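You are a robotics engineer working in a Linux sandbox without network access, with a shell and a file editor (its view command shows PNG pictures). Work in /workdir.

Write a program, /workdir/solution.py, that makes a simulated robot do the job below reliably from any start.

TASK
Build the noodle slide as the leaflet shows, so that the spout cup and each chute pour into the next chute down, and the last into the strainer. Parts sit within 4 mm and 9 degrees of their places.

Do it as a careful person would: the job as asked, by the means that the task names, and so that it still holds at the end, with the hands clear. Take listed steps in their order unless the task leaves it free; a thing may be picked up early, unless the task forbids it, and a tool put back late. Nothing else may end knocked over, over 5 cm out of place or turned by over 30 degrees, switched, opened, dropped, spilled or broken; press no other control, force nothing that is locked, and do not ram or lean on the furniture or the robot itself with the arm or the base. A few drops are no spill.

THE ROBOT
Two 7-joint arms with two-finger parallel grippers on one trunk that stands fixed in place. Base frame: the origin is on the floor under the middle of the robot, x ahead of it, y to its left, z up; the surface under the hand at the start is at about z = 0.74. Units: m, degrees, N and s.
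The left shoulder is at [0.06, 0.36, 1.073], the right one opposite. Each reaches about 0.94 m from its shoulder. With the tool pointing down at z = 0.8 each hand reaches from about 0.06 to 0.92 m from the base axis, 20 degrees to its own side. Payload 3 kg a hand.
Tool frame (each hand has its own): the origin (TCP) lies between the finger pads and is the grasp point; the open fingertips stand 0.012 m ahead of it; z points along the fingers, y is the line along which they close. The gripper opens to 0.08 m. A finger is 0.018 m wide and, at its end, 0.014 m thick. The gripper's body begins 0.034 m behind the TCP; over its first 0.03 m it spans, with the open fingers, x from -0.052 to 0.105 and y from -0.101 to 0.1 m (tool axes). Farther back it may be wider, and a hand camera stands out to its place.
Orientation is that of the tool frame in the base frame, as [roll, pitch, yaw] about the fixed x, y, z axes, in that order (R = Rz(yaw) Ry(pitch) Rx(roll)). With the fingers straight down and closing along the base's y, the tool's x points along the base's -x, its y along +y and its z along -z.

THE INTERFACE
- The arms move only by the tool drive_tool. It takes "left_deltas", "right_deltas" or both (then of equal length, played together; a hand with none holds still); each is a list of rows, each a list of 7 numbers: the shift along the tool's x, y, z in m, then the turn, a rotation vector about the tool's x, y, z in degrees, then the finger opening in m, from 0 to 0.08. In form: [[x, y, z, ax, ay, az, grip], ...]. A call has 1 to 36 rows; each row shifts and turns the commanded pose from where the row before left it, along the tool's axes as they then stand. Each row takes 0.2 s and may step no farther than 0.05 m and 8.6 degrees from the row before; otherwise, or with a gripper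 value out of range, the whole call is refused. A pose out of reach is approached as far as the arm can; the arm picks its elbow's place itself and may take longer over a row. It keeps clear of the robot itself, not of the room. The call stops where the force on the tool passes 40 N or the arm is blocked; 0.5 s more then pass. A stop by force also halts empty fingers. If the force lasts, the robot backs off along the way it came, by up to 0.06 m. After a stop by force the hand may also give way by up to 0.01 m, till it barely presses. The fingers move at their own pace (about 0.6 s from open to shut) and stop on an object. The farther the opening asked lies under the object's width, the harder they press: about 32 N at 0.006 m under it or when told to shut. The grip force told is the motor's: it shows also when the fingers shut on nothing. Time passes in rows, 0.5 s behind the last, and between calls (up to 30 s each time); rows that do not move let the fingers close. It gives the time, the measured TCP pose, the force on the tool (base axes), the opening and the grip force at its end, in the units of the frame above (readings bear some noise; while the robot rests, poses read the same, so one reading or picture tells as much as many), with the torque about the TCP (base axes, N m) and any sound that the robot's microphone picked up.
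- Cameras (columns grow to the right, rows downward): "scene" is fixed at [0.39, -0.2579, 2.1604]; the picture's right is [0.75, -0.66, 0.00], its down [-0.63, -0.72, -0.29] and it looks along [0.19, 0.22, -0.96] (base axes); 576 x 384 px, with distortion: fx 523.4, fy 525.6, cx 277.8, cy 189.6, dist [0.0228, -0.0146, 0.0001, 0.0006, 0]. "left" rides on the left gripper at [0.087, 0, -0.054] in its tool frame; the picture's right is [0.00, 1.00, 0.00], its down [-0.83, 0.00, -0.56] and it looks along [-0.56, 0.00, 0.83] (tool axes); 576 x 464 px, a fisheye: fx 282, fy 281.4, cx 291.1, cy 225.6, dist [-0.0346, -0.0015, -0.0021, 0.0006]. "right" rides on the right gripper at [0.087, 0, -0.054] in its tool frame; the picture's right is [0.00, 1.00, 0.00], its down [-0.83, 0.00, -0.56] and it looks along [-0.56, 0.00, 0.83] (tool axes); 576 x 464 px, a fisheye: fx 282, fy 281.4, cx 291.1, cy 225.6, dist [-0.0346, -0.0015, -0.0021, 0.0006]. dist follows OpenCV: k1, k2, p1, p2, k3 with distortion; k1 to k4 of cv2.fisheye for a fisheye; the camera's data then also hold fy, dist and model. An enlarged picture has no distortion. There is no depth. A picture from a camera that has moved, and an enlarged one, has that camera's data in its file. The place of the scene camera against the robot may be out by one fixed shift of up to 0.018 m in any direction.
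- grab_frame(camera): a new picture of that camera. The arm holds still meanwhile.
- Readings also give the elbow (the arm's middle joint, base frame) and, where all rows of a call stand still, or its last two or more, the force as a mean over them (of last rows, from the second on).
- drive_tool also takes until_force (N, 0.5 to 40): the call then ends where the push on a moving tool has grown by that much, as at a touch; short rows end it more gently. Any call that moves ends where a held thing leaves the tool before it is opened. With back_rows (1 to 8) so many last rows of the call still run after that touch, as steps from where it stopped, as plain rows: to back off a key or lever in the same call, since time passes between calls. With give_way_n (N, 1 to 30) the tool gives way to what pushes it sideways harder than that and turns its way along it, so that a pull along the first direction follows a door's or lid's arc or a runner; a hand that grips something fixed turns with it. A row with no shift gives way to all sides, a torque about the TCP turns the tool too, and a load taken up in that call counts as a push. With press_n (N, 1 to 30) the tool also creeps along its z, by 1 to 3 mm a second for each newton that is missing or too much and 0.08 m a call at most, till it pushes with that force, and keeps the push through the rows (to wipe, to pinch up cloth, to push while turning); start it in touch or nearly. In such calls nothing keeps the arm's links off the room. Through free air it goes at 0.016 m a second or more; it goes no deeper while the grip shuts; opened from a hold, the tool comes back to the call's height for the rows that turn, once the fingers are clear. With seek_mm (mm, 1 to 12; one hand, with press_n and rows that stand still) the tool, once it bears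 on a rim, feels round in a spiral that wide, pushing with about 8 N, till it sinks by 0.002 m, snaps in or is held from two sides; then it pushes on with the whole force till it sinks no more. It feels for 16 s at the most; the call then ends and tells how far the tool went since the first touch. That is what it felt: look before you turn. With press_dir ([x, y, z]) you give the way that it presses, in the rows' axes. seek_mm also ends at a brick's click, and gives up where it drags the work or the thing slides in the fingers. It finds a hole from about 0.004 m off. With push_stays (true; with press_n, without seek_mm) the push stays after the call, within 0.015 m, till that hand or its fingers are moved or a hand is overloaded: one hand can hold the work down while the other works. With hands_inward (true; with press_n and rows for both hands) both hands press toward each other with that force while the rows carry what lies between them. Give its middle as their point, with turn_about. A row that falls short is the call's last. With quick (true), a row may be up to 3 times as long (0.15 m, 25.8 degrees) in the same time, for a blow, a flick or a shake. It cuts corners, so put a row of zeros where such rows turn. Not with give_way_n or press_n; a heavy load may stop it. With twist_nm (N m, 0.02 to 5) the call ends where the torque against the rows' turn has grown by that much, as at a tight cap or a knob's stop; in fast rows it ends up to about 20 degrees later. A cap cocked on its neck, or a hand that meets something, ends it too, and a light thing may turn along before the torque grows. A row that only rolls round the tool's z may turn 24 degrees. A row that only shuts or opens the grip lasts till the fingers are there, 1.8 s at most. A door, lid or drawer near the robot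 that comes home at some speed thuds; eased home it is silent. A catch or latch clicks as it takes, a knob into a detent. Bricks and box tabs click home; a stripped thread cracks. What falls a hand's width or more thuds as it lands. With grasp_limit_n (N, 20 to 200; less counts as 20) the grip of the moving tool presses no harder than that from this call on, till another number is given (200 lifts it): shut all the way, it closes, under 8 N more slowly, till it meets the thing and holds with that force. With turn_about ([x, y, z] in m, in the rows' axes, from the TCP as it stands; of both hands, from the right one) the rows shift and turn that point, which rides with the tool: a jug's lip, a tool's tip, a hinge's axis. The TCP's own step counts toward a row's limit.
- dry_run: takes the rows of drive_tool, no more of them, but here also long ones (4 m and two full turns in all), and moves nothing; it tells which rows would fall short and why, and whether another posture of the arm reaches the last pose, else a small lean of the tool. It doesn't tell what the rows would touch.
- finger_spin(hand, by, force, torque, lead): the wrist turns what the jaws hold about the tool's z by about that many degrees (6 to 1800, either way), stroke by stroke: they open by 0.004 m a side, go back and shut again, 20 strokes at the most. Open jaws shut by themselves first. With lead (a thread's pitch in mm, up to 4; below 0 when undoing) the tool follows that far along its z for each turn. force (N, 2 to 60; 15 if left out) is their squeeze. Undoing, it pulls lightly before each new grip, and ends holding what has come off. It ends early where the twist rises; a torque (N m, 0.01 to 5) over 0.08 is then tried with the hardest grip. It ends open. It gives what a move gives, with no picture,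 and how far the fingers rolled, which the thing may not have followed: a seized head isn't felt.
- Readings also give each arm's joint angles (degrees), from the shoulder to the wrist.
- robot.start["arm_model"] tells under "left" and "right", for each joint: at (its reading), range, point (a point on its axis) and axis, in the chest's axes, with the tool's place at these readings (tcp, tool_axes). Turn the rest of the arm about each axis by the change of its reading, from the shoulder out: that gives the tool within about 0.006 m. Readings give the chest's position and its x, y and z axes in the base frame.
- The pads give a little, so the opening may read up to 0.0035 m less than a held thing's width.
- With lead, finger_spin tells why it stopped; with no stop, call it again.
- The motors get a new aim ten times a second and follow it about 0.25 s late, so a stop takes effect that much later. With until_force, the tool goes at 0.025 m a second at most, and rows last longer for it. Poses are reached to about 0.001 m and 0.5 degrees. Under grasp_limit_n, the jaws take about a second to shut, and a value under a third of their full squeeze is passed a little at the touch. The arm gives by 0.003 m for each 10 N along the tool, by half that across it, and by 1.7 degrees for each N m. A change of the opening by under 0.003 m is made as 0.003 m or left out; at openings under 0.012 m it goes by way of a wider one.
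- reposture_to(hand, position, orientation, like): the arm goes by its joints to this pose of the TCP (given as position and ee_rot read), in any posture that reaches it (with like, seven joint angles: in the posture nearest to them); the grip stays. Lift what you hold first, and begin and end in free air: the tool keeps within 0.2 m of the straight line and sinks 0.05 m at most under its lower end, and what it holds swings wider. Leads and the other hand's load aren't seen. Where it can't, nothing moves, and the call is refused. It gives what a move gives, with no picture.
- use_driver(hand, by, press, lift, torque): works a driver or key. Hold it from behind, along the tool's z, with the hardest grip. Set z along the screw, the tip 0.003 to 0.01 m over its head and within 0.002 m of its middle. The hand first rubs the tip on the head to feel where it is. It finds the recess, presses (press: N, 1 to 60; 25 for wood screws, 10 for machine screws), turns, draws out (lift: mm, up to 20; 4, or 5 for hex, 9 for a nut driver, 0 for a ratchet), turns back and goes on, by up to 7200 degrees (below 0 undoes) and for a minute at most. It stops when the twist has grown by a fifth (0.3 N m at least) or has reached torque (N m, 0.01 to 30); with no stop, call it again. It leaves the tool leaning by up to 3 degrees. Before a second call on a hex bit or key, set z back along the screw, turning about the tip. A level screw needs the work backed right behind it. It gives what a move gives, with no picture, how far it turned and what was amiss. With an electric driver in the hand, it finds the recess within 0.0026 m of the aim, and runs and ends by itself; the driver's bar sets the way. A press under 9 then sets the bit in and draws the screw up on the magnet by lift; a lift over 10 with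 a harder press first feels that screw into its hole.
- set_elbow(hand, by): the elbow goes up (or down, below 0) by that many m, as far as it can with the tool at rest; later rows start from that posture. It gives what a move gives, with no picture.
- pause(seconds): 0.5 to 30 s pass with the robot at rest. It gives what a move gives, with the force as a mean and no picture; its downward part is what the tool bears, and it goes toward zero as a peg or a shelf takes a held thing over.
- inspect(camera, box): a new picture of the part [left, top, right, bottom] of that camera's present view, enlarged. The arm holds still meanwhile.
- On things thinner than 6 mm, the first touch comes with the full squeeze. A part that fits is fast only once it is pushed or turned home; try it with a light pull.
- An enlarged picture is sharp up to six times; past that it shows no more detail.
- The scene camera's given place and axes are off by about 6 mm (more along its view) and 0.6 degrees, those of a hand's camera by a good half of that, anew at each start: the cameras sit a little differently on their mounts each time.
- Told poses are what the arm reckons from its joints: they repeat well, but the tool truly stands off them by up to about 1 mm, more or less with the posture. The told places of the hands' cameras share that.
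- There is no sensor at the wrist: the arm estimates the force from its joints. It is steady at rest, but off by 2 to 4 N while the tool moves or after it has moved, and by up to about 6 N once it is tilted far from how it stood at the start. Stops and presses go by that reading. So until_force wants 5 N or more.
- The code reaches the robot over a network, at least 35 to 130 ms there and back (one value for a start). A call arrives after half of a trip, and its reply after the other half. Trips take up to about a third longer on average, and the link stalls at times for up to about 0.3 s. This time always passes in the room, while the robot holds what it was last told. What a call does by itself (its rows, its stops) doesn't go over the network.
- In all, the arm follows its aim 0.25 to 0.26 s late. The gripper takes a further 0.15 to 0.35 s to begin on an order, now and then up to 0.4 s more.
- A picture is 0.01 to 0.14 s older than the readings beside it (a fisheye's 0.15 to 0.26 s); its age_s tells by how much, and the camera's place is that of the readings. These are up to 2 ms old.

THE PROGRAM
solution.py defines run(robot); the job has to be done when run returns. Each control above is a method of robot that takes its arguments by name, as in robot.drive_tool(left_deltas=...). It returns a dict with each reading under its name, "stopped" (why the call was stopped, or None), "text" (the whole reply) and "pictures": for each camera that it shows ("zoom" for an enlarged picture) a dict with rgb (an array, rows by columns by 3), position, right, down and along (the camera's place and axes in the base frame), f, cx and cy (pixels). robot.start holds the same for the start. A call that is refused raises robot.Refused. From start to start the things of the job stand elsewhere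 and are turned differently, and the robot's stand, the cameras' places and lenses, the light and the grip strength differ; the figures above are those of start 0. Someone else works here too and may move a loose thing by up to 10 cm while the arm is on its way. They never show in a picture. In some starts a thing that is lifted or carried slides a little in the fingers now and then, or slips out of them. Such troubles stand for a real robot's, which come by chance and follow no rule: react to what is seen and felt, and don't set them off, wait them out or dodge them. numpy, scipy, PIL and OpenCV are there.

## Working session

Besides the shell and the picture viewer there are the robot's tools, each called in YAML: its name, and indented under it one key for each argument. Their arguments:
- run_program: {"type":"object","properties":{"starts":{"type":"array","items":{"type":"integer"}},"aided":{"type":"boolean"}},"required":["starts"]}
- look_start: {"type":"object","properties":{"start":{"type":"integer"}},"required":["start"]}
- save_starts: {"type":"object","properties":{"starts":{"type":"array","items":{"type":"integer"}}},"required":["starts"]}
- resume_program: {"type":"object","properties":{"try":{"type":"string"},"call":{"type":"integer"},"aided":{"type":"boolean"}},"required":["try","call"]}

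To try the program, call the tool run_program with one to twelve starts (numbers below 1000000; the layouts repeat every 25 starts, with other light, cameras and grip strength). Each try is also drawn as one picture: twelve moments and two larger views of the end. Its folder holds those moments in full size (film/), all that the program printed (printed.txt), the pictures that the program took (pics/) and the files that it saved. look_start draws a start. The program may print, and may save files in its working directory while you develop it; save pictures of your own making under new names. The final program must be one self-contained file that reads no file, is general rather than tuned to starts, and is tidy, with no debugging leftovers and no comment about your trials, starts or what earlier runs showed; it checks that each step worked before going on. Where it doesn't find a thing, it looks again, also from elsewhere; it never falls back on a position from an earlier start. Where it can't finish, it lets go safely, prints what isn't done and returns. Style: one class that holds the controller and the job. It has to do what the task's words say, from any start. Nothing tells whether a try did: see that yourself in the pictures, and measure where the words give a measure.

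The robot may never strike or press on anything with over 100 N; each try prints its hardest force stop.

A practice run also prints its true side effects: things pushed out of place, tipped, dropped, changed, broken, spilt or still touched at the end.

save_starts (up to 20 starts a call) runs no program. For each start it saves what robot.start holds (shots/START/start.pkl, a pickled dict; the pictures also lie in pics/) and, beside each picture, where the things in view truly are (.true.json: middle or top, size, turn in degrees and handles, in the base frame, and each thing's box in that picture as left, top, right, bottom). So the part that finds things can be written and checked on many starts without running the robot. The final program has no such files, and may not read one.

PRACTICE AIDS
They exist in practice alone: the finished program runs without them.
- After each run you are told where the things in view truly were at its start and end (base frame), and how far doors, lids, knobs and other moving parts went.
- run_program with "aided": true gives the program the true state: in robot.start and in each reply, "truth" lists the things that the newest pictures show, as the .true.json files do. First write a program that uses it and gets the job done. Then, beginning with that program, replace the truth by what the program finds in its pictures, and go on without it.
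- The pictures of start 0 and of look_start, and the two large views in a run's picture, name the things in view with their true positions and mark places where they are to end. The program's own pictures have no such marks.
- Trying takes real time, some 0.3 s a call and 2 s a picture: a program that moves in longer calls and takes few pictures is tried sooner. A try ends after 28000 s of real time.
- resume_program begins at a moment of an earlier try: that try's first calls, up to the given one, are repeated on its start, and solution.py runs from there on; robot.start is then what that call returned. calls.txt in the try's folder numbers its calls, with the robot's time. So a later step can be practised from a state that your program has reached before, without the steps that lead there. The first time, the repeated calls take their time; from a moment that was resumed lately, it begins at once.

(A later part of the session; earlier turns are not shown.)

```bash
cd /workdir && cat src/30_arm.py src/40_vision.py
```

```text
# ---------------------------------------------------------------- the arms

UPPER_ARM, FOREARM, ELBOW_OFFSET, WRIST_OFFSET, HAND_LENGTH = 0.316, 0.384, 0.0825, 0.088, 0.207
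FINGER_BALL = 2 * MM
CAMERA = pose((0.0866, 0, -0.054), (0, -34.2, 0))
PARKED_ARM = [block((-700, -125, -25), (125, 125, 500))]


def balls_over(solids, spacing):
    """Balls (x, y, z, radius) that cover the solids' surface."""
    points = surface(solids, spacing)[0]
    return np.column_stack([points, np.full(len(points), spacing / 2)])


def balls_along(start, end, radius, count):
    return np.column_stack([np.linspace(start, end, count), np.full(count, radius)])


def moved(balls, poses):
    """The balls at each of the poses, in one list."""
    points = apply(poses, balls[:, :3]).reshape(-1, 3)
    return np.column_stack([points, np.resize(balls[:, 3], len(points))])


FINGER = balls_over([block((-9, 0, -8), (9, 14.5, 12)), block((-9, 2, -16), (9, 20, -8)),
                     block((-10, 4, -34), (10, 26, -16))], 2 * FINGER_BALL)
PALM = np.vstack([
    balls_over([block((-18, -101, -60), (18, 101, -35)), block((-29, -101, -110), (29, 101, -60))], 9 * MM),
    balls_over([block((-52, -18, -81), (-29, 18, -45)), block((81, -12, -78), (105, 12, -54), turn=(0, -34, 0))],
               6 * MM),
    balls_along((0.03, 0, -0.094), (0.083, 0, -0.075), 0.012, 7),
    balls_along((0, 0, -0.135), (0, 0, -0.27), 0.05, 6),
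    balls_along((0, 0.04, -0.13), (0, 0.07, -0.13), 0.028, 3)])


def hand_balls(opening):
    finger = FINGER + [0, opening / 2, 0, 0]
    return np.vstack([PALM, finger, finger * [1, -1, 1, 1]])


def angle_about(axis, first, second):
    return np.degrees(np.arctan2(dot(np.cross(first, second), axis), dot(first, second)))


def posture(shoulder, tools):
    """The arm with its elbow up at these tool poses: joint angles, wrist and elbow."""
    upper, lower = np.hypot(UPPER_ARM, ELBOW_OFFSET), np.hypot(FOREARM, ELBOW_OFFSET)
    along = tools[..., :3, 2]
    flange = place_of(tools) - HAND_LENGTH * along - shoulder
    forearm = unit(unit(flange) - 0.6 * UP)
    for _ in range(8):
        offset = unit(forearm - dot(forearm, along)[..., None] * along)
        wrist = flange - WRIST_OFFSET * offset
        span, outward = length(wrist), unit(wrist * [1, 1, 0])
        rise = np.arcsin(wrist[..., 2] / span)
        lift = rise + np.arccos(np.clip((upper ** 2 + span ** 2 - lower ** 2) / (2 * upper * span), -1, 1))
        drop = rise - np.arccos(np.clip((lower ** 2 + span ** 2 - upper ** 2) / (2 * lower * span), -1, 1))
        upper_slope = lift + np.arctan2(ELBOW_OFFSET, UPPER_ARM)
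        lower_slope = drop - np.arctan2(ELBOW_OFFSET, FOREARM)
        forearm = np.cos(lower_slope)[..., None] * outward + np.sin(lower_slope)[..., None] * UP
    side = -np.sign(shoulder[1])
    joints = np.stack([
        side * np.degrees(np.arctan2(outward[..., 1], outward[..., 0])),
        90 - np.degrees(upper_slope),
        np.zeros_like(span),
        np.degrees(upper_slope - lower_slope),
        side * angle_about(forearm, np.cross(UP, outward), unit(np.cross(forearm, along))),
        np.degrees(np.arccos(np.clip(dot(forearm, along), -1, 1))),
        wrap(side * angle_about(along, -offset, tools[..., :3, 0]) + 45) - 45], -1)
    elbow = upper * (np.cos(lift)[..., None] * outward + np.sin(lift)[..., None] * UP)
    return Record(joints=joints, wrist=shoulder + wrist, elbow=shoulder + elbow, hinge=unit(np.cross(forearm, along)))


def strain(joints):
    """How awkward the joint angles are: 0 at ease, infinite where they aren't safely in reach."""
    easy = np.array([(-80, 80), (-70, 75), (-1, 1), (65, 155), (-60, 60), (30, 140), (-150, 70)])
    limit = np.array([(-150, 150), (-90, 92), (-2, 2), (38, 168), (-130, 130), (18, 168), (-200, 110)])
    share = ((joints[..., None] - easy) / (limit - easy)).max(-1).clip(0)
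    return np.where(share.max(-1) > 1, np.inf, share ** 2 @ [1, 1, 1, 6, 2, 3, 1.5])


def arm_balls(arm):
    """Balls over the forearm, which is wide along the wrist's hinge."""
    middles = arm.wrist + np.linspace(0, 1, 8)[:, None, None] * (arm.elbow - arm.wrist)
    points = np.vstack([middles, middles[:3] + 0.065 * arm.hinge, middles[:3] - 0.065 * arm.hinge]).reshape(-1, 3)
    return np.column_stack([points, np.full(len(points), 0.07)])


def is_free(shoulder, tools, balls, margin, bodies):
    """Whether the arm reaches the tool poses, with the balls that ride on it clear of the bodies by the margin."""
    arm = posture(shoulder, tools)
    return (np.isfinite(strain(arm.joints)).all()
            and not touches(np.vstack([moved(balls + [0, 0, 0, margin], tools), arm_balls(arm)]), bodies))


def glide(shoulder, start, end, stride=0.047):
    """Tool poses on the way from start to end; the hand turns about the upright the way that its wrist allows."""
    joints = posture(shoulder, np.array([start, end])).joints
    wrist_turn = -np.sign(shoulder[1]) * np.diff(joints[:, 0] - joints[:, 6])[0]
    spin = wrist_turn + wrap(heading_of(end) - heading_of(start) - wrist_turn)
    swing, shift = turn_of(upright(yaw=-spin) @ end @ inverse(start)), place_of(end) - place_of(start)
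    count = int(max(length(shift), np.radians(abs(spin) + length(swing)) * 0.33) / stride) + 1
    shares = np.arange(1, count + 1) / count
    poses = upright(yaw=spin * shares) @ pose(turn=np.outer(shares, swing)) @ start
    poses[:, :3, 3] = place_of(start) + np.outer(shares, shift)
    return poses


def drawn_in(shoulder, at, radius, height, plumb):
    """The tool pose at no less than this height, no farther out than the radius and, if asked, pointing down."""
    out = (place_of(at) - shoulder) * [1, 1, 0]
    at = pointing(place_of(at), heading_of(at)) if plumb else at
    return pose(-unit(out) * max(length(out) - radius, 0) + UP * max(height - at[2, 3], 0)) @ at


def route(shoulder, start, goal, balls, bodies, lowest=0.0):
    """Corners of a free way to the goal: up, across and down, as low as may be. None if there is none."""
    leaving = 1 * MM if is_free(shoulder, start[None], balls, 2 * MM, bodies) else -1.5 * MM
    for height in np.arange(max(min(start[2, 3], goal[2, 3]), lowest), 1.3, 0.025):
        for radius, plumb in ((1.0, False), (0.76, False), (0.64, False), (0.74, True)):
            corners = [start, *(drawn_in(shoulder, at, radius, height, plumb) for at in (start, goal)), goal]
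            if all(is_free(shoulder, glide(shoulder, *corners[leg:leg + 2], 0.015), balls, margin, bodies)
                   for leg, margin in ((1, 12 * MM), (0, leaving), (2, 1 * MM))):
                return [at for before, at in zip(corners, corners[1:-1]) if not np.allclose(at, before)] + [goal]
    return None


def above(tool, height=HOVER):
    """The pose from which open fingers come down to this one without moving along the line on which they close."""
    return pose(height * unit(UP - tool[2, 1] * tool[:3, 1])) @ tool


def laden(name, grip):
    """Balls over a hand that holds a part, in the tool's frame."""
    return np.vstack([hand_balls(grip.width), moved(outline_balls(name), inverse(grip.tool))])


@lru_cache(maxsize=None)
def outline_balls(name):
    return balls_over(KINDS[name].solids, 5 * MM)


@lru_cache(maxsize=None)
def grips_of(name, fallen=False):
    """All ways to grip a kind: the tool's pose in its frame, its width there, the opening to come by, and a cost.

    A round part can turn in the fingers, so a spout had best point to the camera's side.
    """
    grips, own = [], placed(KINDS[name].solids, pose())
    for way in KINDS[name].fallen_holds if fallen else KINDS[name].holds:
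        azimuths = np.arange(0, 360, way.period or (5 if fallen else AZIMUTH_STEP))
        for tilt in range(-90, 91, 15) if fallen else range(-50, 51, 10):
            rise = 12 * MM * np.cos(np.radians(tilt)) + 9 * MM * np.sin(np.radians(abs(tilt)))
            for tool in pointing(way.tips + rise * UP, azimuths, tilt) @ pose(-way.short * UP):
                cost = way.cost + (tilt / (25 if tilt > 0 else 45)) ** 2
                cost += 3 * ramp(tool[0, 0], 0.45, 0.15) * (KINDS[name].spouted and not fallen)
                if not touches(moved(PALM, tool), own):
                    grips += [Record(tool=tool, width=way.width, opening=way.width + 2 * gap, cost=cost + extra)
                              for gap, extra in ((9 * MM, 0), (4 * MM, 2))]
    return grips


def grips_at(name, at):
    """The grips that come from above and close nearly level, for a kind at this pose."""
    grips = grips_of(name, has_fallen(at))
    _, slopes, sinks = (at @ [grip.tool for grip in grips])[:, 2, :3].T
    level = abs(slopes) <= abs(slopes).min() + 0.1
    return [grip for grip, fit in zip(grips, level & (sinks < 0)) if fit]


def fitting_turns(name, at):
    """The poses in which a kind fits the same place."""
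    return at @ upright(yaw=np.arange(0, 360, KINDS[name].period or AZIMUTH_STEP))


# ---------------------------------------------------------------- pictures

COLOURS = ("dark", "red", "green", "yellow", "navy", "blue", "paper", "cream", "white")  # the rarer ones first
SLANTS = 6
# How far a thing may be from where it is expected, in mm and degrees, each from firm to loose.
STANDING_PLAYS = ((1, 1, 0.7, 0.1, 0.1, 1), (3, 3, 0.7, 0.1, 0.1, 3))
FALLEN_PLAYS = ((2, 2, 2, 3, 3, 2), (4, 4, 4, 8, 8, 4))
BASIN_PLAYS = ((1.5, 1.5, 1, 0.1, 0.1, 0.5), (8, 8, 1, 0.1, 0.1, 3))
HELD_PLAYS = ((1.2, 0.7, 1.2, 0.3, 1.5, 0.7), (2.5, 1, 2.5, 5, 5, 1), (8, 0.7, 8, 1, 14, 1.5))
SEATED_PLAYS = ((1.5, 1.5, 1, 1, 1, 2), (3, 3, 3, 6, 6, 4), (8, 8, 7, 12, 12, 10))


def camera_of(picture):
    at = pose(picture["position"])
    at[:3, :3] = Rotation.from_matrix(np.stack([picture[way] for way in ("right", "down", "along")], 1)).as_matrix()
    return at


def lens_of(picture):
    return Record(fx=float(picture["f"]), fy=float(picture["fy"]), cx=float(picture["cx"]), cy=float(picture["cy"]),
                  k=[float(each) for each in picture["dist"]])


def white_of(rgb):
    """The logarithm of white's red, green and blue, by the gripper's grey body at the picture's foot."""
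    return np.log(np.median(rgb[425:455, 200:380].reshape(-1, 3), 0) + 8.0) + [0.32, 0.37, 0.42]


def colour_maps(rgb, white):
    """How well each pixel matches each colour."""
    logs = np.log(cv2.GaussianBlur(rgb.astype(np.float32), (0, 0), 0.7) + 8) - white.astype(np.float32)
    warm, cool, light = logs[..., 0] - logs[..., 1], logs[..., 2] - logs[..., 1], logs.mean(-1)
    plain = ramp(abs(warm - 0.02), 0.14, 0.07)
    grey = plain * ramp(abs(cool - 0.01), 0.15, 0.07)
    maps = {
        "dark": ramp(light, -0.7, -1.4),
        "red": ramp(warm + cool, 0.15, 0.45),
        "green": ramp(warm, -0.02, -0.12) * ramp(cool, -0.15, -0.35),
        "yellow": ramp(warm, 0.03, 0.1) * ramp(warm + cool, -0.12, -0.28),
        "navy": ramp(cool - warm, 0.12, 0.28) * ramp(light, -0.35, -0.6),
        "blue": ramp(cool - warm, 0.07, 0.17) * ramp(light, -0.8, -0.5),
        "paper": grey * ramp(light, -0.4, -0.15),
        "cream": plain * ramp(cool, -0.03, -0.1) * ramp(cool, -0.65, -0.45) * ramp(light, -1.3, -0.7),
        "white": grey * ramp(light, -0.9, -0.3)}
    return np.uint8([maps[name] * 255 for name in COLOURS])


def gradients(rgb):
    """The picture's slopes to the right and downward, as shares of the brightness about."""
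    smooth = cv2.GaussianBlur(rgb.astype(np.float32), (0, 0), 0.9)
    about = 8 * (cv2.GaussianBlur(smooth.mean(-1), (0, 0), 6)[..., None] * 0.5 + 90)
    return cv2.Sobel(smooth, -1, 1, 0) / about, cv2.Sobel(smooth, -1, 0, 1) / about


def edge_maps(right, down):
    """Thin edges, sorted by the slant of their normals."""
    angle = 0.5 * np.arctan2(2 * dot(right, down), dot(right, right) - dot(down, down))
    strength = np.sqrt(dot(right, right) + dot(down, down))
    rows, columns = np.indices(angle.shape, np.float32)
    beside = [cv2.remap(strength, columns + way * np.cos(angle), rows + way * np.sin(angle), cv2.INTER_LINEAR)
              for way in (-1, 1)]
    thin = ramp(strength, 0.012, 0.045) * (strength >= np.maximum(*beside))
    misses = [abs(wrap(np.degrees(angle) - slant * 180 / SLANTS, 180)) for slant in range(SLANTS)]
    return np.uint8([thin * ramp(miss, 35, 20) * 255 for miss in misses])


def blurred(view, blur):
    """The colour maps, then the edge maps, as rows of pixels, spread by about so many pixels."""
    spread = 2.0 ** int(np.clip(np.round(np.log2(max(blur, 1))), 0, 3))
    if spread not in view.spread:
        maps = [cv2.GaussianBlur(each, (0, 0), 0.6 * spread) for each in view.colours]
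        maps += [cv2.convertScaleAbs(cv2.GaussianBlur(each * np.float32(2.5 * spread), (0, 0), spread))
                 for each in view.edges]
        view.spread[spread] = np.reshape(maps, (len(maps), -1))
    return view.spread[spread]


def project(view, points, poses):
    """Columns and rows in a fisheye picture of a thing's points, for each of its poses."""
    into = (inverse(view.camera) @ poses)[..., :3, :].astype(np.float32)
    local = into.reshape(-1, 4) @ np.vstack([points.T, np.ones(len(points))]).astype(np.float32)
    x, y, z = np.moveaxis(local.reshape(*into.shape[:-1], len(points)), -2, 0)
    aside = np.sqrt(x * x + y * y + 1e-12)
    angle = np.arctan2(aside, z)
    square, lens, k = angle * angle, view.lens, view.lens.k
    scale = angle * (1 + square * (k[0] + square * (k[1] + square * (k[2] + square * k[3])))) / aside
    return x * scale * lens.fx + lens.cx, y * scale * lens.fy + lens.cy


def pixels(view, columns, rows):
    """Flat indices of these pixels; the picture's border stands for all beyond it."""
    height, width = view.free.shape
    return (np.clip(rows + 0.5, 0, height - 1).astype(np.int32) * width
            + np.clip(columns + 0.5, 0, width - 1).astype(np.int32))


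def in_sight(view, points, at):
    return view.free.ravel()[pixels(view, *project(view, points, at))]


def lens_circle(lens, shape):
    free = np.zeros(shape, np.uint8)
    cv2.circle(free, (int(lens.cx), int(lens.cy)), int(lens.fx), 1, -1)
    free[:3], free[-3:], free[:, :3], free[:, -3:] = 0, 0, 0, 0
    return free.astype(bool)


def unmasked(view):
    return Record(**{**vars(view), "free": lens_circle(view.lens, view.free.shape)})


def without(view, balls):
    """The view less the pixels that the balls cover."""
    free = view.free.astype(np.uint8)
    distance = length(balls[:, :3] - place_of(view.camera))
    shown = distance > 4 * balls[:, 3]
    radii = view.lens.fx * balls[shown, 3] / distance[shown] * 1.3
    for column, row, radius in zip(*project(view, balls[shown, :3], pose()), radii):
        cv2.circle(free, (int(column), int(row)), int(radius) + 1, 0, -1)
    return Record(**{**vars(view), "free": free.astype(bool)})


# ---------------------------------------------------------------- matching models to pictures

@lru_cache(maxsize=None)
def model(name, mark=False):
    """A kind's solids with samples of their surface; with mark, only the solid that shows its turn."""
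< truncated 47 characters >se KINDS[name].solids
    rough = surface(solids, 4 * MM)[0]
    size = length(np.ptp(rough, axis=0))
    points, normals, colours = surface(solids, float(np.clip(size / 60, 1.0 * MM, 4 * MM)))
    return Record(solids=solids, own=placed(KINDS[name].solids, pose()), size=size, points=points, normals=normals,
                  colours=colours, palette=sorted(set(colours), key=COLOURS.index),
                  middle=(rough.min(0) + rough.max(0)) / 2)


def middle_of(name, at):
    return apply(at, model(name).middle)[0]


def sketch(shape, eye, per_colour, spacing):
    """What an eye in a model's frame sees of it: coloured points, and points on edges with tangents."""
    facing = dot(shape.normals, unit(eye - shape.points)).clip(0)
    patches, areas = [], []
    for colour in shape.palette:
        weights = facing * (shape.colours == colour) + 1e-12
        points = shape.points[spread_evenly(weights, 2 * per_colour)]
        shown = ~hidden(points, eye, shape.own)
        patches.append(points[spread_evenly(shown + 1e-9, per_colour)])
        areas.append(weights.sum() * shown.mean())
    points, tangents = edges(shape.solids, eye, spacing)
    shown = (length(np.cross(tangents, unit(points - eye))) > 0.3) & ~hidden(points, eye, shape.own)
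    say = np.diag(ramp(np.array(areas) / (sum(areas) + 1.0), 0.0, 0.03))
    return Record(patches=np.vstack(patches), says=np.repeat(say, per_colour, 0), points=points[shown],
                  tangents=tangents[shown],
                  channels=np.repeat([COLOURS.index(colour) for colour in shape.palette], per_colour))


@lru_cache(maxsize=None)
def stock_sketch(name, mark, azimuth, elevation):
    shape = model(name, mark)
    eye = shape.middle + apply(upright(yaw=azimuth) @ pose(turn=(0, -elevation, 0)), [0.3, 0, 0])[0]
    drawn = sketch(shape, eye, 24, shape.size / 35)
    every = slice(None, None, len(drawn.points) // 110 + 1)
    drawn.points, drawn.tangents = drawn.points[every], drawn.tangents[every]
    return drawn


def edge_normals(view, drawn, poses):
    """Where a sketch's edge points show, and the angles of their normals there."""
    columns, rows = project(view, drawn.points, poses)
    next_columns, next_rows = project(view, drawn.points + 0.5 * MM * drawn.tangents, poses)
    return columns, rows, np.arctan2(next_columns - columns, rows - next_rows)


def evidence(view, drawn, poses, blur, with_edges=True):
    """For each pose, what the view shows of a sketch's colours and edges, and what it could show."""
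    maps, free = blurred(view, blur), view.free.ravel()
    out = np.zeros((2, len(poses), drawn.says.shape[1] + 1))
    at = pixels(view, *project(view, drawn.patches, poses))
    out[:, :, :-1] = (maps[drawn.channels, at] * free[at]) @ drawn.says / 255, free[at] @ drawn.says
    if with_edges:
        columns, rows, angles = edge_normals(view, drawn, poses)
        at, slants = pixels(view, columns, rows), np.round(angles / np.pi * SLANTS).astype(int) % SLANTS
        out[:, :, -1] = (maps[len(COLOURS) + slants, at] * free[at]).sum(1) / 255, free[at].sum(1)
    return out


def agreements(found):
    """From 0 to 1 for each colour and for the edges; what is hardly seen counts little."""
    return (found[0] + 1.2) / (found[1] + 6)


def likeness(found):
    """The agreement in colours times that in edges."""
    means = agreements(found)
    return np.exp(np.log(means[:, :-1]).mean(1)) * means[:, -1]


def rough_likeness(name, poses, views, vagueness, mark=False, with_edges=True):
    """The likeness of a kind at many poses, by stock sketches and with edges spread by the vagueness."""
    shape = model(name, mark)
    found = np.zeros((2, len(poses), len(shape.palette) + 1))
    for view in views:
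        way = np.einsum("ni,nij->nj", place_of(view.camera) - place_of(poses), poses[:, :3, :3]) - shape.middle
        azimuth = np.round(np.degrees(np.arctan2(way[:, 1], way[:, 0])) / 15) * 15
        elevation = np.round(np.degrees(np.arcsin(unit(way)[:, 2])) / 15) * 15
        sides_seen, which = np.unique(azimuth + 1j * elevation, return_inverse=True)
        blur = vagueness * view.lens.fx / np.median(length(way))
        for index, side in enumerate(sides_seen):
            chosen = np.flatnonzero(which == index)
            drawn = stock_sketch(name, mark, side.real, side.imag)
            found[:, chosen] += evidence(view, drawn, poses[chosen], blur, with_edges)
    return likeness(found)


def settle(name, pivots, inner, views, play, tries):
    """The likest place near each pivot, by a random search that narrows. The kind stands at inner from its pivot."""
    chance = np.random.default_rng(0)
    lever = length(middle_of(name, inner)) + model(name).size / 4
    vagueness, shrink = max(*play[:3], np.radians(min(play[3:].max(), 10)) * lever / 2), 1.0
    while True:
        steps = chance.normal(size=(len(pivots), tries, 6)) * play * shrink
        steps[:, 0] = 0
        tried = nudged(pivots[:, None], steps)
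        scores = rough_likeness(name, tried.reshape(-1, 4, 4) @ inner, views, 0.6 * vagueness * shrink)
        scores = scores.reshape(-1, tries)
        pivots = tried[np.arange(len(pivots)), scores.argmax(1)]
        shrink *= 0.7
        if vagueness * shrink < 0.6 * MM:
            return pivots, scores.max(1)


def exact_sketch(name, at, view, others, mark=False):
    """A kind's sketch for one view, less what the hand and the other things hide."""
    shape, eye = model(name, mark), place_of(view.camera)
    own_eye = apply(inverse(at), eye)[0]
    scale = view.lens.fx / length(own_eye - shape.middle)
    drawn = sketch(shape, own_eye, 60, min(2.2 / scale, shape.size / 25))
    shown = [in_sight(view, points, at) & ~hidden(apply(at, points), eye, others)
             for points in (drawn.patches, drawn.points)]
    return Record(patches=drawn.patches, channels=drawn.channels, says=drawn.says * shown[0][:, None],
                  points=drawn.points[shown[1]], tangents=drawn.tangents[shown[1]], view=view, scale=scale,
                  share=shown[1].sum() / max(len(shown[1]), 1))


def edge_misses(drawn, at, reach):
    """For a sketch's edge points: where they are, the way across them, and how far that way an edge shows."""
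    view, points = drawn.view, apply(at, drawn.points)
    across = unit(np.cross(drawn.tangents @ at[:3, :3].T, points - place_of(view.camera)))
    steps = np.linspace(-reach, reach, 17)
    lines = [np.float32(here[:, None] + (there - here)[:, None] * steps / reach)
             for here, there in zip(project(view, points, pose()), project(view, points + reach * across, pose()))]
    right, down = (cv2.remap(slope, *lines, cv2.INTER_LINEAR) for slope in view.gradients)
    angles = edge_normals(view, drawn, at)[2][:, None, None]
    strength = length(right * np.cos(angles) + down * np.sin(angles))
    askew = length(down * np.cos(angles) - right * np.sin(angles))
    before, middle, after = strength[:, :-2], strength[:, 1:-1], strength[:, 2:]
    peaks = (middle > before) & (middle >= after) & (middle > 0.015) & (askew[:, 1:-1] < 0.5 * middle)
    best = np.argmax(peaks * np.sqrt(middle) * np.exp(-2 * (steps[1:-1] / reach) ** 2), 1)
    before, middle, after, found = (values[np.arange(len(best)), best] for values in (before, middle, after, peaks))
    miss = steps[best + 1] + 0.5 * (before - after) / (before - 2 * middle + after - 1e-9) * (steps[1] - steps[0])
    weight = np.minimum(middle / 0.06, 1) / (1 + (2.5 * miss / reach) ** 2) ** 2
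    return points[found], across[found], miss[found], weight[found]


def sharpen(sketches, pivot, inner, expected, play):
    """The pivot that lays the sketches' edges on the views', held to the expected one by its play, and its doubt.

    Blur and shade make a thing look a little larger or smaller, so each view may swell it by a fraction of a mm.
    """
    stiffness = np.diag(play ** -2.0)
    for reach in (4.0, 3.0, 3.0, 2.2, 2.2, 2.2):
        normal, pull = stiffness.copy(), stiffness @ step_between(pivot, expected)
        for drawn in sketches:
            points, across, miss, weight = edge_misses(drawn, pivot @ inner, reach / drawn.scale)
            if len(points) > 5:
                points, across = apply(inverse(pivot), points), across @ pivot[:3, :3]
                swell = unit(dot(across, points - points.mean(0))) * len(points) ** 0.5
                rows = np.column_stack([across, np.radians(np.cross(points, across)), miss, swell])
                sums = rows.T * weight * (drawn.scale / 1.2) ** 2 @ rows
                sums -= np.outer(sums[7], sums[7]) / (sums[7, 7] + (0.4 * MM) ** -2)
                normal += sums[:6, :6]
                pull += sums[:6, 6]
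        pivot = nudged(pivot, np.linalg.solve(normal, pull))
    return pivot, np.linalg.inv(normal)


def measure(name, expected, views, others, play, pivot=None):
    """A kind's pose near an expected one, its doubt, its likeness in all and in edges, and how much of it shows.

    The play, in mm and degrees, tells how far it may have shifted along and turned about the pivot's axes.
    """
    pivot = upright(middle_of(name, expected)) if pivot is None else pivot
    inner, play = inverse(pivot) @ expected, np.multiply(play, [MM, MM, MM, 1, 1, 1])
    rough = settle(name, pivot[None], inner, views, play * 0.7, 150)[0][0]
    sketches = [exact_sketch(name, rough @ inner, view, others) for view in views]
    fine, doubt = sharpen([drawn for drawn in sketches if len(drawn.points)], rough, inner, pivot, play)
    found = sum(evidence(drawn.view, drawn, (fine @ inner)[None], 1) for drawn in sketches)
    return Record(pose=fine @ inner, doubt=doubt, likeness=likeness(found)[0], in_edges=agreements(found)[0, -1],
                  share=max(drawn.share for drawn in sketches))


def best_fit(name, expected, views, others, plays):
    """Measures with more and more play; a looser fit counts only if it is clearly the better one."""
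    fits = [measure(name, expected, views, others, play) for play in plays]
    return fits[np.argmax([fit.likeness / 1.2 ** index for index, fit in enumerate(fits)])]


def is_gone(name, at, view, others):
    """Whether a kind's rarest colour is plainly missing from where a near view should show it."""
    found = evidence(view, exact_sketch(name, at, view, others), at[None], 2, with_edges=False)
    shown, possible = found[:, 0, 0]
    return length(place_of(view.camera) - place_of(at)) < 0.3 and shown < 0.15 * possible - 4


def turned_by_mark(name, at, views):
    """The pose turned about its own axis to where the kind's mark shows best."""
    turned = at @ upright(yaw=np.arange(-0.5, 0.5, 1 / 120) * KINDS[name].period)
    return turned[np.argmax(rough_likeness(name, turned, views, 1.2 * MM, mark=True))]


def trued_by_spout(name, at, views, others):
    """The pose turned a little about its axis, if the kind has a spout and near views plainly show it to one side."""
    sketches = [exact_sketch(name, at, view, others, mark=True) for view in views if KINDS[name].spouted]
    sketches = [drawn for drawn in sketches if len(drawn.points) > 75 and drawn.scale > 1.2 / MM]
    if not sketches:
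        return at
    turns = np.arange(-18, 19)
    turned = at @ upright(yaw=turns)
    scores = agreements(sum(evidence(drawn.view, drawn, turned, 1) for drawn in sketches))[:, -1]
    return turned[np.argmax(scores)] if scores.max() > 1.2 * scores[abs(turns) <= 3].max() else at


def examine(name, at, views, others):
    """Measures a loose thing in the nearest views that show it."""
    views = sorted(views, key=lambda view: length(place_of(view.camera) - place_of(at))
                   + (in_sight(view, model(name).points[::20], at).mean() < 0.3))[:3]
    plays = FALLEN_PLAYS if has_fallen(at) else np.multiply(STANDING_PLAYS, [1] * 5 + [KINDS[name].period > 0 or 0.01])
    fits = [best_fit(name, at, views, others, plays)]
    if KINDS[name].marked:
        fits.append(measure(name, turned_by_mark(name, fits[0].pose, views), views, others, plays[-1]))
    return max(fits, key=lambda fit: fit.likeness)


def near_colour(colour, middles, views, clearing=0.0):
    """Which points have the colour close by in most of the views that show them, but not on a ring of this radius."""
    channel, angles = COLOURS.index(colour), np.radians(np.arange(0, 360, 15))[:, None]
    votes, voters = np.zeros((2, len(middles)))
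    for view in views:
        gaps = cv2.distanceTransform(np.uint8((view.colours[channel] < 150) | ~view.free), cv2.DIST_L2, 3).ravel()
        columns, rows = project(view, middles, pose())
        at, scale = pixels(view, columns, rows), view.lens.fx / length(middles - place_of(view.camera))
        shown, close = view.free.ravel()[at], gaps[at] < 0.03 * scale
        if clearing:
            about = pixels(view, columns + clearing * scale * np.cos(angles), rows + clearing * scale * np.sin(angles))
            close &= view.colours[channel].ravel()[about].mean(0) < 20
        votes += shown & close
        voters += shown
    return votes > 0.45 * voters


def at_rest(name, fall):
    """A kind's pose after a fall, with its middle over the origin and its lowest point on the floor."""
    at = pose(turn=fall)
    return pose(-np.append(middle_of(name, at)[:2], apply(at, model(name).points)[:, 2].min())) @ at


def search(name, rest, spots, step, views):
    """Of a kind at rest in any turn on a grid of spots, the few poses that settle into the best likeness.

    A part of one plain colour would match any cloth of that colour, so it has to stand out from what is round it.
    """
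    shape, period = model(name), 360 if has_fallen(rest) else KINDS[name].period
    size, plain = shape.size, len(shape.palette) == 1 and bool(KINDS[name].holds)
    colour = max(shape.palette, key=list(shape.colours).count) if has_fallen(rest) else shape.palette[0]
    spots = spots[near_colour(colour, spots + middle_of(name, rest) * UP, views, 0.6 * size * plain)]
    if not len(spots):
        return []
    count = int(np.radians(period) * size / 2.5 / step) + 1 if period > 90 else 1
    pivots = upright(spots[:, None], np.arange(count) * period / count).reshape(-1, 4, 4)
    match = rough_likeness(name, pivots @ rest, views, 0.6 * step, with_edges=False)
    pivots = pivots[np.argsort(-match)[:4000]]
    match = rough_likeness(name, pivots @ rest, views, 0.6 * step)
    extent = apply(pivots, np.array([[-1, 0, 0], [1, 0, 0]]) * size / 3 * (period > 90))
    seeds = []
    while len(seeds) < 25 and match.max() > 0:
        seeds.append(pivots[np.argmax(match)])
        match[length(extent - extent[np.argmax(match)]).max(1) < 2.5 * step] = 0
    give = [4 * MM, 10, 5] if has_fallen(rest) else [1 * MM, 0, 0]
    play = np.array([step, step, *give, np.degrees(2.5 * step / size)]) * 0.7
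    seeds, match = settle(name, np.array(seeds), rest, views, play, 60 if has_fallen(rest) else 30)
    return seeds[np.argsort(-match)[:3]] @ rest
```

```bash
cd /workdir && sed -n 1,400p src/50_job.py
```

```text
# ---------------------------------------------------------------- the job

DETOUR_EFFORT = 5.0
LIKE_ENOUGH = 0.2
ELBOW_ROOM = 0.17
OVER_ALL_PARTS = TABLE_HEIGHT + 0.24
# A wall twists out of a weak pinch; to turn the basin, the fingers stand askew across it like a fork.
FORK_ANGLE, FORK_PLAY, WALL_OPENING = 45, 12 * MM, 22 * MM
# A hand waits far enough out that its elbow stays ahead of its shoulder, and can't swing out against the wall.
PARKING, BEYOND_TRAY = (0.68, 0.37, 1.12), 0.15
# Poses of the left hand as (x, y, z, yaw, tilt); the right hand's are their mirror images.
LOOKOUTS = ((0.62, 0.36, 1.02, -50, 5), (0.56, 0.2, 1.04, 0, 0), (0.6, 0.02, 1.0, 55, 10))
TABLE_SPOTS = [(0.72, 0.0), (0.72, -0.33), (0.72, 0.33)]


class NoodleSlide:
    """The controller and the job. Whatever doesn't work raises RuntimeError, and is taken up anew.

    Each thing has a pose, which is None while it is missing, and once it is built in, a seat on the basin.
    """

    def __init__(self, robot):
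        start = robot.start
        self.robot, self.reading = robot, start
        self.shoulder = {hand: np.add(start["chest position"], start["arm_model"][hand]["point"][0]) for hand in HANDS}
        self.mount = {hand: inverse(self.tool(hand)) @ camera_of(start["pictures"][hand]) for hand in HANDS}
        self.opening = dict.fromkeys(HANDS, WIDE_OPEN)
        self.white = {}
        largest_first = sorted((name for name, _ in STEPS), key=lambda name: -model(name).size)
        self.things = [Record(name=name, pose=None, seat=None, last_seen=None, alarms=0, shifts=0)
                       for name in ["basin", "blue tray", "cream tray", "leaflet", *largest_first]]
        self.basin, self.leaflet = self.things[0], self.things[3]
        self.trays, self.parts = self.things[1:3], self.things[4:]
        self.held = None
        self.slide_in_doubt = False
        self.setbacks, self.chance = 0, np.random.default_rng(0)

    # ------------------------------------------------------------ what stands where

    def known(self, things, but=()):
        return [thing for thing in things if thing.pose is not None and not any(thing is other for other in but)]

    def solids(self, but=()):
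        """The solids of all things that are known and in no hand."""
        things = self.known(self.things, [*but, self.held and self.held.part])
        return [body for thing in things for body in placed(KINDS[thing.name].solids, thing.pose)]

    def obstacles(self, hand, but=()):
        """All that a hand has to keep clear of, while the other one is parked."""
        wall = max([NEAREST_WALL] + [tray.pose[1, 3] + WALL_BEYOND_TRAY for tray in self.known(self.trays)])
        parked = self.parking(OTHER[hand])
        bodies = TABLE + placed(WALL, pose((0, wall, 0))) + placed(PARKED_ARM, pose(place_of(parked)))
        if self.held and self.held.hand != hand:
            bodies += placed(KINDS[self.held.part.name].solids, parked @ inverse(self.held.grip.tool))
        return self.solids(but) + bodies

    def parking(self, hand):
        x, y, z = PARKING
        y = max([y] + [SIDE[hand] * tray.pose[1, 3] + BEYOND_TRAY for tray in self.known(self.trays)])
        return pointing((x, SIDE[hand] * y, z))

    def built(self):
        """The parts that are built in, highest first."""
        return sorted((part for part in self.parts if part.seat is not None), key=lambda part: -part.seat[2, 3])

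    def top_of_tower(self, seat):
        """The highest part that is built over the same peg or ring as the seat, if there is one."""
        return next((part for part in self.built() if np.allclose(part.seat[:2, 3], seat[:2, 3])), None)

    def open_steps(self):
        return [(name, seat) for name, seat in STEPS
                if not any(np.allclose(place_of(part.seat), place_of(seat)) for part in self.built())]

    def note_basin(self, at):
        """Notes where the basin stands, and with it all that is built on it."""
        self.basin.pose = upright((*place_of(at)[:2], TABLE_HEIGHT), yaw_of(at))
        for part in self.built():
            part.pose = self.basin.pose @ part.seat

    @staticmethod
    def note_missing(thing):
        thing.last_seen, thing.pose, thing.seat = thing.pose, None, None

    @staticmethod
    def is_over(vessel, spots):
        return (abs(apply(inverse(vessel.pose), spots))[:, :2] < KINDS[vessel.name].solids[0].high[:2]).all(1)

    def is_in_basin(self, at):
        return self.basin.pose is not None and self.is_over(self.basin, place_of(at))[0]

    def floor_under(self, spots):
        """The height at which a part would stand on each spot."""
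        heights = np.full(len(spots), TABLE_HEIGHT)
        for thing in self.known([self.basin, *self.trays]):
            heights[self.is_over(thing, spots)] += KINDS[thing.name].solids[0].outline[-1, 1]
        return heights

    def grounded(self, thing, at):
        """The pose of a part that stands loose outside the basin, at the height of the floor; any other as it is."""
        if not KINDS[thing.name].holds or has_fallen(at) or self.is_in_basin(at):
            return at
        return raised(at, self.floor_under(place_of(at)[None])[0] - at[2, 3])

    # ------------------------------------------------------------ moving

    def tool(self, hand):
        at = pose(self.reading[hand + "_position"])
        at[:3, :3] = Rotation.from_euler("xyz", self.reading[hand + "_ee_rot"], degrees=True).as_matrix()
        return at

    def gap(self, hand):
        return self.reading[hand + "_gripper_width"]

    def command(self, control, **arguments):
        """Gives the robot one order, and follows the held part by the readings."""
        try:
            self.reading = control(**arguments)
        except self.robot.Refused as refusal:
            raise RuntimeError(f"the robot refused: {refusal}") from refusal
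        if self.held:
            hand, part, grip = self.held.hand, self.held.part, self.held.grip
            part.pose = self.tool(hand) @ inverse(grip.tool)
            if self.gap(hand) < grip.width - 6 * MM or "left the tool" in (self.reading["stopped"] or ""):
                self.note_missing(part)
                self.let_go(hand, grip.opening)
                raise RuntimeError(f"the {part.name} slipped out of the fingers")

    def drive(self, hand, poses=(), opening=None, rest=0, **options):
        """Sets the fingers, leads the tool through the poses and lets it rest. Tells why it stopped, if it did."""
        track = [self.tool(hand)]
        if opening is not None:
            self.opening[hand] = float(min(opening, WIDE_OPEN))
            track.append(track[0])
        for index, at in enumerate(poses):
            track += [*track[-1:] * (index > 0), *glide(self.shoulder[hand], track[-1], at)]
        track = np.array(track + track[-1:] * rest)
        rows = np.column_stack([step_between(track[:-1], track[1:]), np.full(len(track) - 1, self.opening[hand])])
        for first in range(0, len(rows), 36):
            self.command(self.robot.drive_tool, **{hand + "_deltas": rows[first:first + 36].tolist()}, **options)
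            if self.reading["stopped"]:
                break
        return self.reading["stopped"]

    def move(self, hand, *poses, opening=None, rest=2):
        """Drives through free air and makes sure that the tool gets there."""
        for _ in range(2):
            stopped = self.drive(hand, poses, opening, rest)
            if stopped:
                self.rise(hand)
                raise RuntimeError(f"the {hand} hand was stopped: {stopped}")
            poses, opening = poses[-1:], None
            miss = step_between(self.tool(hand), poses[0])
            if length(miss[:3]) < 5 * MM and length(miss[3:]) < 2:
                return
        raise RuntimeError(f"the {hand} hand fell short")

    def rise(self, hand):
        """Frees a hand that may be hemmed in."""
        if self.tool(hand)[2, 3] < PARKING[2]:
            self.drive(hand, [raised(self.tool(hand), HOVER)], until_force=8)

    def raise_elbow(self, hand):
        """Keeps the forearm where the planning takes it to be."""
        if length(self.reading[hand + "_elbow"] - posture(self.shoulder[hand], self.tool(hand)).elbow) > 0.045:
            self.command(self.robot.set_elbow, hand=hand, by=0.1)

    def way_to(self, hand, goal):
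        """Corners of a free way for the tool, if there is one; at need it leads by the parking place."""
        holding = self.held and self.held.hand == hand
        balls = laden(self.held.part.name, self.held.grip) if holding else hand_balls(self.opening[hand])
        lowest = OVER_ALL_PARTS if any(part.pose is None for part in self.parts) else 0.0
        way = partial(route, self.shoulder[hand], balls=balls, bodies=self.obstacles(hand), lowest=lowest)
        direct, parking = way(self.tool(hand), goal), self.parking(hand)
        legs = [direct] if direct else [way(self.tool(hand), parking), way(parking, goal)]
        return all(legs) and sum(legs, [])

    def go(self, hand, goal):
        corners = self.way_to(hand, goal)
        if not corners:
            self.rise(hand)
            raise RuntimeError(f"the {hand} hand has no free way")
        self.move(hand, *corners)

    def park(self, hand):
        if not is_near(self.tool(hand), self.parking(hand)):
            self.go(hand, self.parking(hand))

    def come_forward(self):
        """Takes the hands from where they start, above all things but maybe close to a wall, straight to parking."""
        for hand in HANDS:
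            self.move(hand, self.parking(hand))
            self.raise_elbow(hand)

    # ------------------------------------------------------------ finding

    def look(self, hand):
        """A view from the hand's camera, less the hand itself."""
        picture, tool = self.robot.grab_frame(camera=hand)["pictures"][hand], self.tool(hand)
        rgb, lens, slopes = picture["rgb"], lens_of(picture), gradients(picture["rgb"])
        view = Record(hand=hand, tool=tool, camera=tool @ self.mount[hand], lens=lens, spread={}, gradients=slopes,
                      colours=colour_maps(rgb, self.white.setdefault(hand, white_of(rgb))), edges=edge_maps(*slopes),
                      free=lens_circle(lens, rgb.shape[:2]))
        return without(view, moved(hand_balls(self.gap(hand)), tool))

    def past_load(self, view):
        """The view less what the held part covers."""
        return without(view, moved(outline_balls(self.held.part.name), self.held.part.pose)) if self.held else view

    def whims(self, *shape):
        """Extra efforts by chance, so that what has failed is next tried in another way."""
        return self.chance.uniform(0, min(self.setbacks, 4), shape)

    def look_about(self, spot, count, hands=HANDS):
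        """Views of a spot from above and from different sides."""
        tools = pointing((0, 0, 0), np.arange(0, 360, 15)[:, None], np.array([-25, -10, 5, 20])).reshape(-1, 4, 4)
        cameras = tools @ CAMERA
        sights = cameras[:, :3, 2]
        tools[:, :3, 3] = spot + sights * ((0.22 + cameras[:, 2, 3]) / sights[:, 2])[:, None] - place_of(cameras)
        efforts = np.array([strain(posture(self.shoulder[hand], tools).joints) for hand in hands])
        solids = self.solids()
        efforts += [hidden(spot[None] + 0.03 * UP, eye, solids)[0] * 5 for eye in place_of(tools @ CAMERA)]
        efforts += 4 * ramp(tools[:, 0, 3], 0.6, 0.5) + self.whims(*efforts.shape)
        efforts += [[6 * bool(self.held and self.held.hand == hand)] for hand in hands]
        views = []
        while len(views) < count and np.isfinite(efforts).any():
            side, index = np.unravel_index(np.argmin(efforts), efforts.shape)
            hand, efforts[side, index] = hands[side], np.inf
            self.park(OTHER[hand])
            corners = self.way_to(hand, tools[index])
            if corners:
                self.move(hand, *corners)
                views.append(self.past_load(self.look(hand)))
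                efforts += 4 * ramp(dot(sights, sights[index]), 0.75, 1.0) + 0.5
                efforts[side] -= 0.5
        return views

    def guesses(self, thing, views, but, lost):
        """Likely poses of a missing thing, by what the known things leave unexplained in the views."""
        name, step = thing.name, float(np.clip(model(thing.name).size / 20, 5 * MM, 20 * MM))
        spots = np.stack(np.meshgrid(np.arange(0.48, 1.15, step), np.arange(-0.8, 0.8, step), TABLE_HEIGHT), -1)
        spots = spots.reshape(-1, 3)
        if KINDS[name].holds:
            spots[:, 2] = self.floor_under(spots)
        for other in self.known(self.parts + [self.leaflet] * lost, [*but, self.held and self.held.part]):
            spots = spots[length(spots - place_of(other.pose)) > 0.02]
            views = [without(view, moved(outline_balls(other.name), other.pose)) for view in views]
        rests = [pose(), *(at_rest(name, fall) for fall in KINDS[name].falls if lost)]
        return [at for rest in rests for at in search(name, rest, spots, step, views)]

    def stood_up(self, name, at):
        """The two poses in which a kind stands with its middle, and its length, where they are at this pose."""
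        spot = middle_of(name, at)
        spot[2] = self.floor_under(spot[None])[0]
        return upright(spot, yaw_of(at) + np.array([0, 180])) @ pose(model(name).middle * [-1, -1, 0])

    def find(self, thing, views):
        """Searches the views for a missing thing, and tells if it is found.

        A part that has got lost may have fallen over or gone far, but more likely it has done neither.
        """
        def credit(fit):
            strayed = length((place_of(fit.pose) - place_of(thing.last_seen))[:2]) if lost else 0
            return fit.likeness * (1 - 0.2 * has_fallen(fit.pose) - 0.4 * ramp(strayed, 0.15, 0.25))

        name, lost = thing.name, thing.last_seen is not None and thing is not self.basin
        carried = self.built() if thing is self.basin else []
        others = self.solids(carried)
        guesses = self.guesses(thing, views, carried, lost)
        fits = [examine(name, self.grounded(thing, at), views, others) for at in guesses]
        if lost:
            for at in [thing.last_seen, *(fit.pose for fit in sorted(fits, key=credit)[-2:])]:
                fits += [examine(name, standing, views, others) for standing in self.stood_up(name, at)]
            if self.is_in_basin(thing.last_seen):
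                fits.append(best_fit(name, thing.last_seen, views[:3], others, SEATED_PLAYS))
        if fits and max(map(credit, fits)) > LIKE_ENOUGH:
            thing.pose = self.grounded(thing, max(fits, key=credit).pose)
        return thing.pose is not None

    def look_for(self, thing):
        """Looks for a thing round where it was last seen, and then all over the table."""
        views, spots = [], [] if thing.last_seen is None else [place_of(thing.last_seen)[:2]]
        for spot in spots + TABLE_SPOTS:
            views += self.look_about(np.array([*spot, TABLE_HEIGHT + max(model(thing.name).middle[2], 0.02)]), 2)
            if self.find(thing, views):
                return
        raise RuntimeError(f"the {thing.name} isn't to be seen")

    def calibrate(self, views):
        """Finds how the cameras sit on their mounts: each must see its own open pads, and all the same basin."""
        def unpacked(values):
            *mounts, basin = nudged(given, values.reshape(3, 6) * [MM, MM, MM, 1, 1, 1])
            return dict(zip(HANDS, mounts)), basin

        def misfits(values):
            mounts, basin = unpacked(values)
            steps = [step_between(basin if name == "basin" else view.tool, view.tool @ mounts[view.hand] @ at)
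                     for (name, view), at in zip(sightings, seen)]
            return np.concatenate([*map(np.dot, weights, steps),
                                   values / ([5, 5, 5, 0.5, 0.5, 0.5] * 2 + [50, 50, 0.5, 0.02, 0.02, 50])])

        given = np.array([*self.mount.values(), self.basin.pose])
        sightings = [("open pads", view) for view in views]
        sightings += [("basin", view) for view in views if in_sight(view, model("basin").points, given[2]).mean() > 0.6]
        for play in ((8, 8, 6, 0.7, 0.7, 2), (3, 3, 3, 0.7, 0.7, 0.7), (3, 3, 3, 0.7, 0.7, 0.7)):
            seen, weights = [], []
            for name, view in sightings:
                expected, scatter = (self.basin.pose, 0.6 * MM) if name == "basin" else (view.tool, 0.2 * MM)
                found = measure(name, expected, [view if name == "basin" else unmasked(view)], [], play, expected)
                seen.append(inverse(view.camera) @ found.pose)
                weights.append(inverse(np.linalg.cholesky(found.doubt / 4 + np.diag([scatter] * 3 + [0.04] * 3) ** 2)))
            self.mount, basin = unpacked(least_squares(misfits, np.zeros(18), loss="soft_l1").x)
            self.note_basin(basin)
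            for view in views:
                view.camera = view.tool @ self.mount[view.hand]

    def survey(self):
        """Looks over the table with both cameras, and finds what they show."""
        views = []
        for hand in HANDS:
            self.park(OTHER[hand])
            for x, y, z, yaw, tilt in LOOKOUTS:
                self.go(hand, pointing((x, SIDE[hand] * y, z), SIDE[hand] * yaw, tilt))
                views.append(self.look(hand))
            if self.basin.pose is None and not self.find(self.basin, views):
                self.look_for(self.basin)
            views += self.look_about(place_of(self.basin.pose) + 0.02 * UP, 1, (hand,))
        self.note_basin(self.basin.pose)
        self.calibrate(views)
        for thing in self.things[1:]:
            self.find(thing, views)

    # ------------------------------------------------------------ checking

    def raise_alarm(self, part):
        """Has a part looked for that a view doesn't show; views that keep missing it are taken for poor ones."""
        part.alarms += 1
        if part.alarms < 4:
            if part.seat is None:
                self.note_missing(part)
            else:
                self.slide_in_doubt = True
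            raise RuntimeError(f"the {part.name} isn't where it was")

    def watch(self, view):
        """Makes sure that no part near the hand has left its place."""
        for part in self.known(self.parts, [self.held and self.held.part]):
            if is_gone(part.name, part.pose, view, self.solids([part])):
                self.raise_alarm(part)

    def measure_basin(self, views):
        """The basin's pose as the views show it, if they show enough of it."""
        found = best_fit("basin", self.basin.pose, views, self.solids([self.basin]), BASIN_PLAYS)
        return found.pose if found.likeness > LIKE_ENOUGH else self.basin.pose

    def check_loose(self, part, view):
        """Measures a loose part anew."""
        found = examine(part.name, part.pose, [view], self.solids([part]))
        if found.likeness < LIKE_ENOUGH / 2:
            self.raise_alarm(part)
        else:
            part.pose = self.grounded(part, found.pose)

    def check_held(self, view):
        """Measures how the held part sits in the fingers. It lies in their shade, so only its edges decide."""
        part, others = self.held.part, self.solids()
        fits = [measure(part.name, part.pose, [view], others, play, view.tool) for play in HELD_PLAYS]
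        found = fits[np.argmax([fit.in_edges / 1.1 ** index for index, fit in enumerate(fits)])]
        part.pose = trued_by_spout(part.name, found.pose, [view], others)
        self.held.grip.tool = inverse(part.pose) @ view.tool

    def measure_seated(self, part, views, plays=SEATED_PLAYS):
        """A built part as the views show it: whether it shows at all, and whether it may be taken to sit right."""
        middle, others = upright(middle_of(part.name, part.pose)), self.solids([part])
        found = best_fit(part.name, part.pose, views, others, plays)
        at = trued_by_spout(part.name, found.pose, views, others)
        miss = abs(step_between(middle, at @ inverse(part.pose) @ middle))
        in_place = length(miss[:2]) < 5 * MM and miss[2] < 3.5 * MM and lean_of(at) < 6.5
        in_line = miss[5] < 7.5 or not KINDS[part.name].period
        shown = found.likeness > 0.75 * LIKE_ENOUGH
        return Record(pose=at, shown=shown, sits_right=in_place and in_line if shown else found.share < 0.5)

    def check_seated(self, part, view):
        """Makes sure that a built part sits in its place."""
        if not self.measure_seated(part, [view]).sits_right:
            self.raise_alarm(part)

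    def check_slide(self):
        """Looks the slide over from several sides: the top of each tower tells whether it stands right."""
        views = self.look_about(place_of(self.basin.pose) + 0.08 * UP, 3)
        if not views:
            raise RuntimeError("no hand gets to look at the slide")
        tops = [part for part in self.built() if part is self.top_of_tower(part.seat)]
        fits = [measure(thing.name, thing.pose, views, self.solids([thing]), BASIN_PLAYS[1])
                for thing in (self.basin, *tops)]
        if np.median([fit.likeness for fit in fits]) < 0.75 * LIKE_ENOUGH:
            self.note_missing(self.basin)
            if not self.find(self.basin, views):
                self.look_for(self.basin)
```

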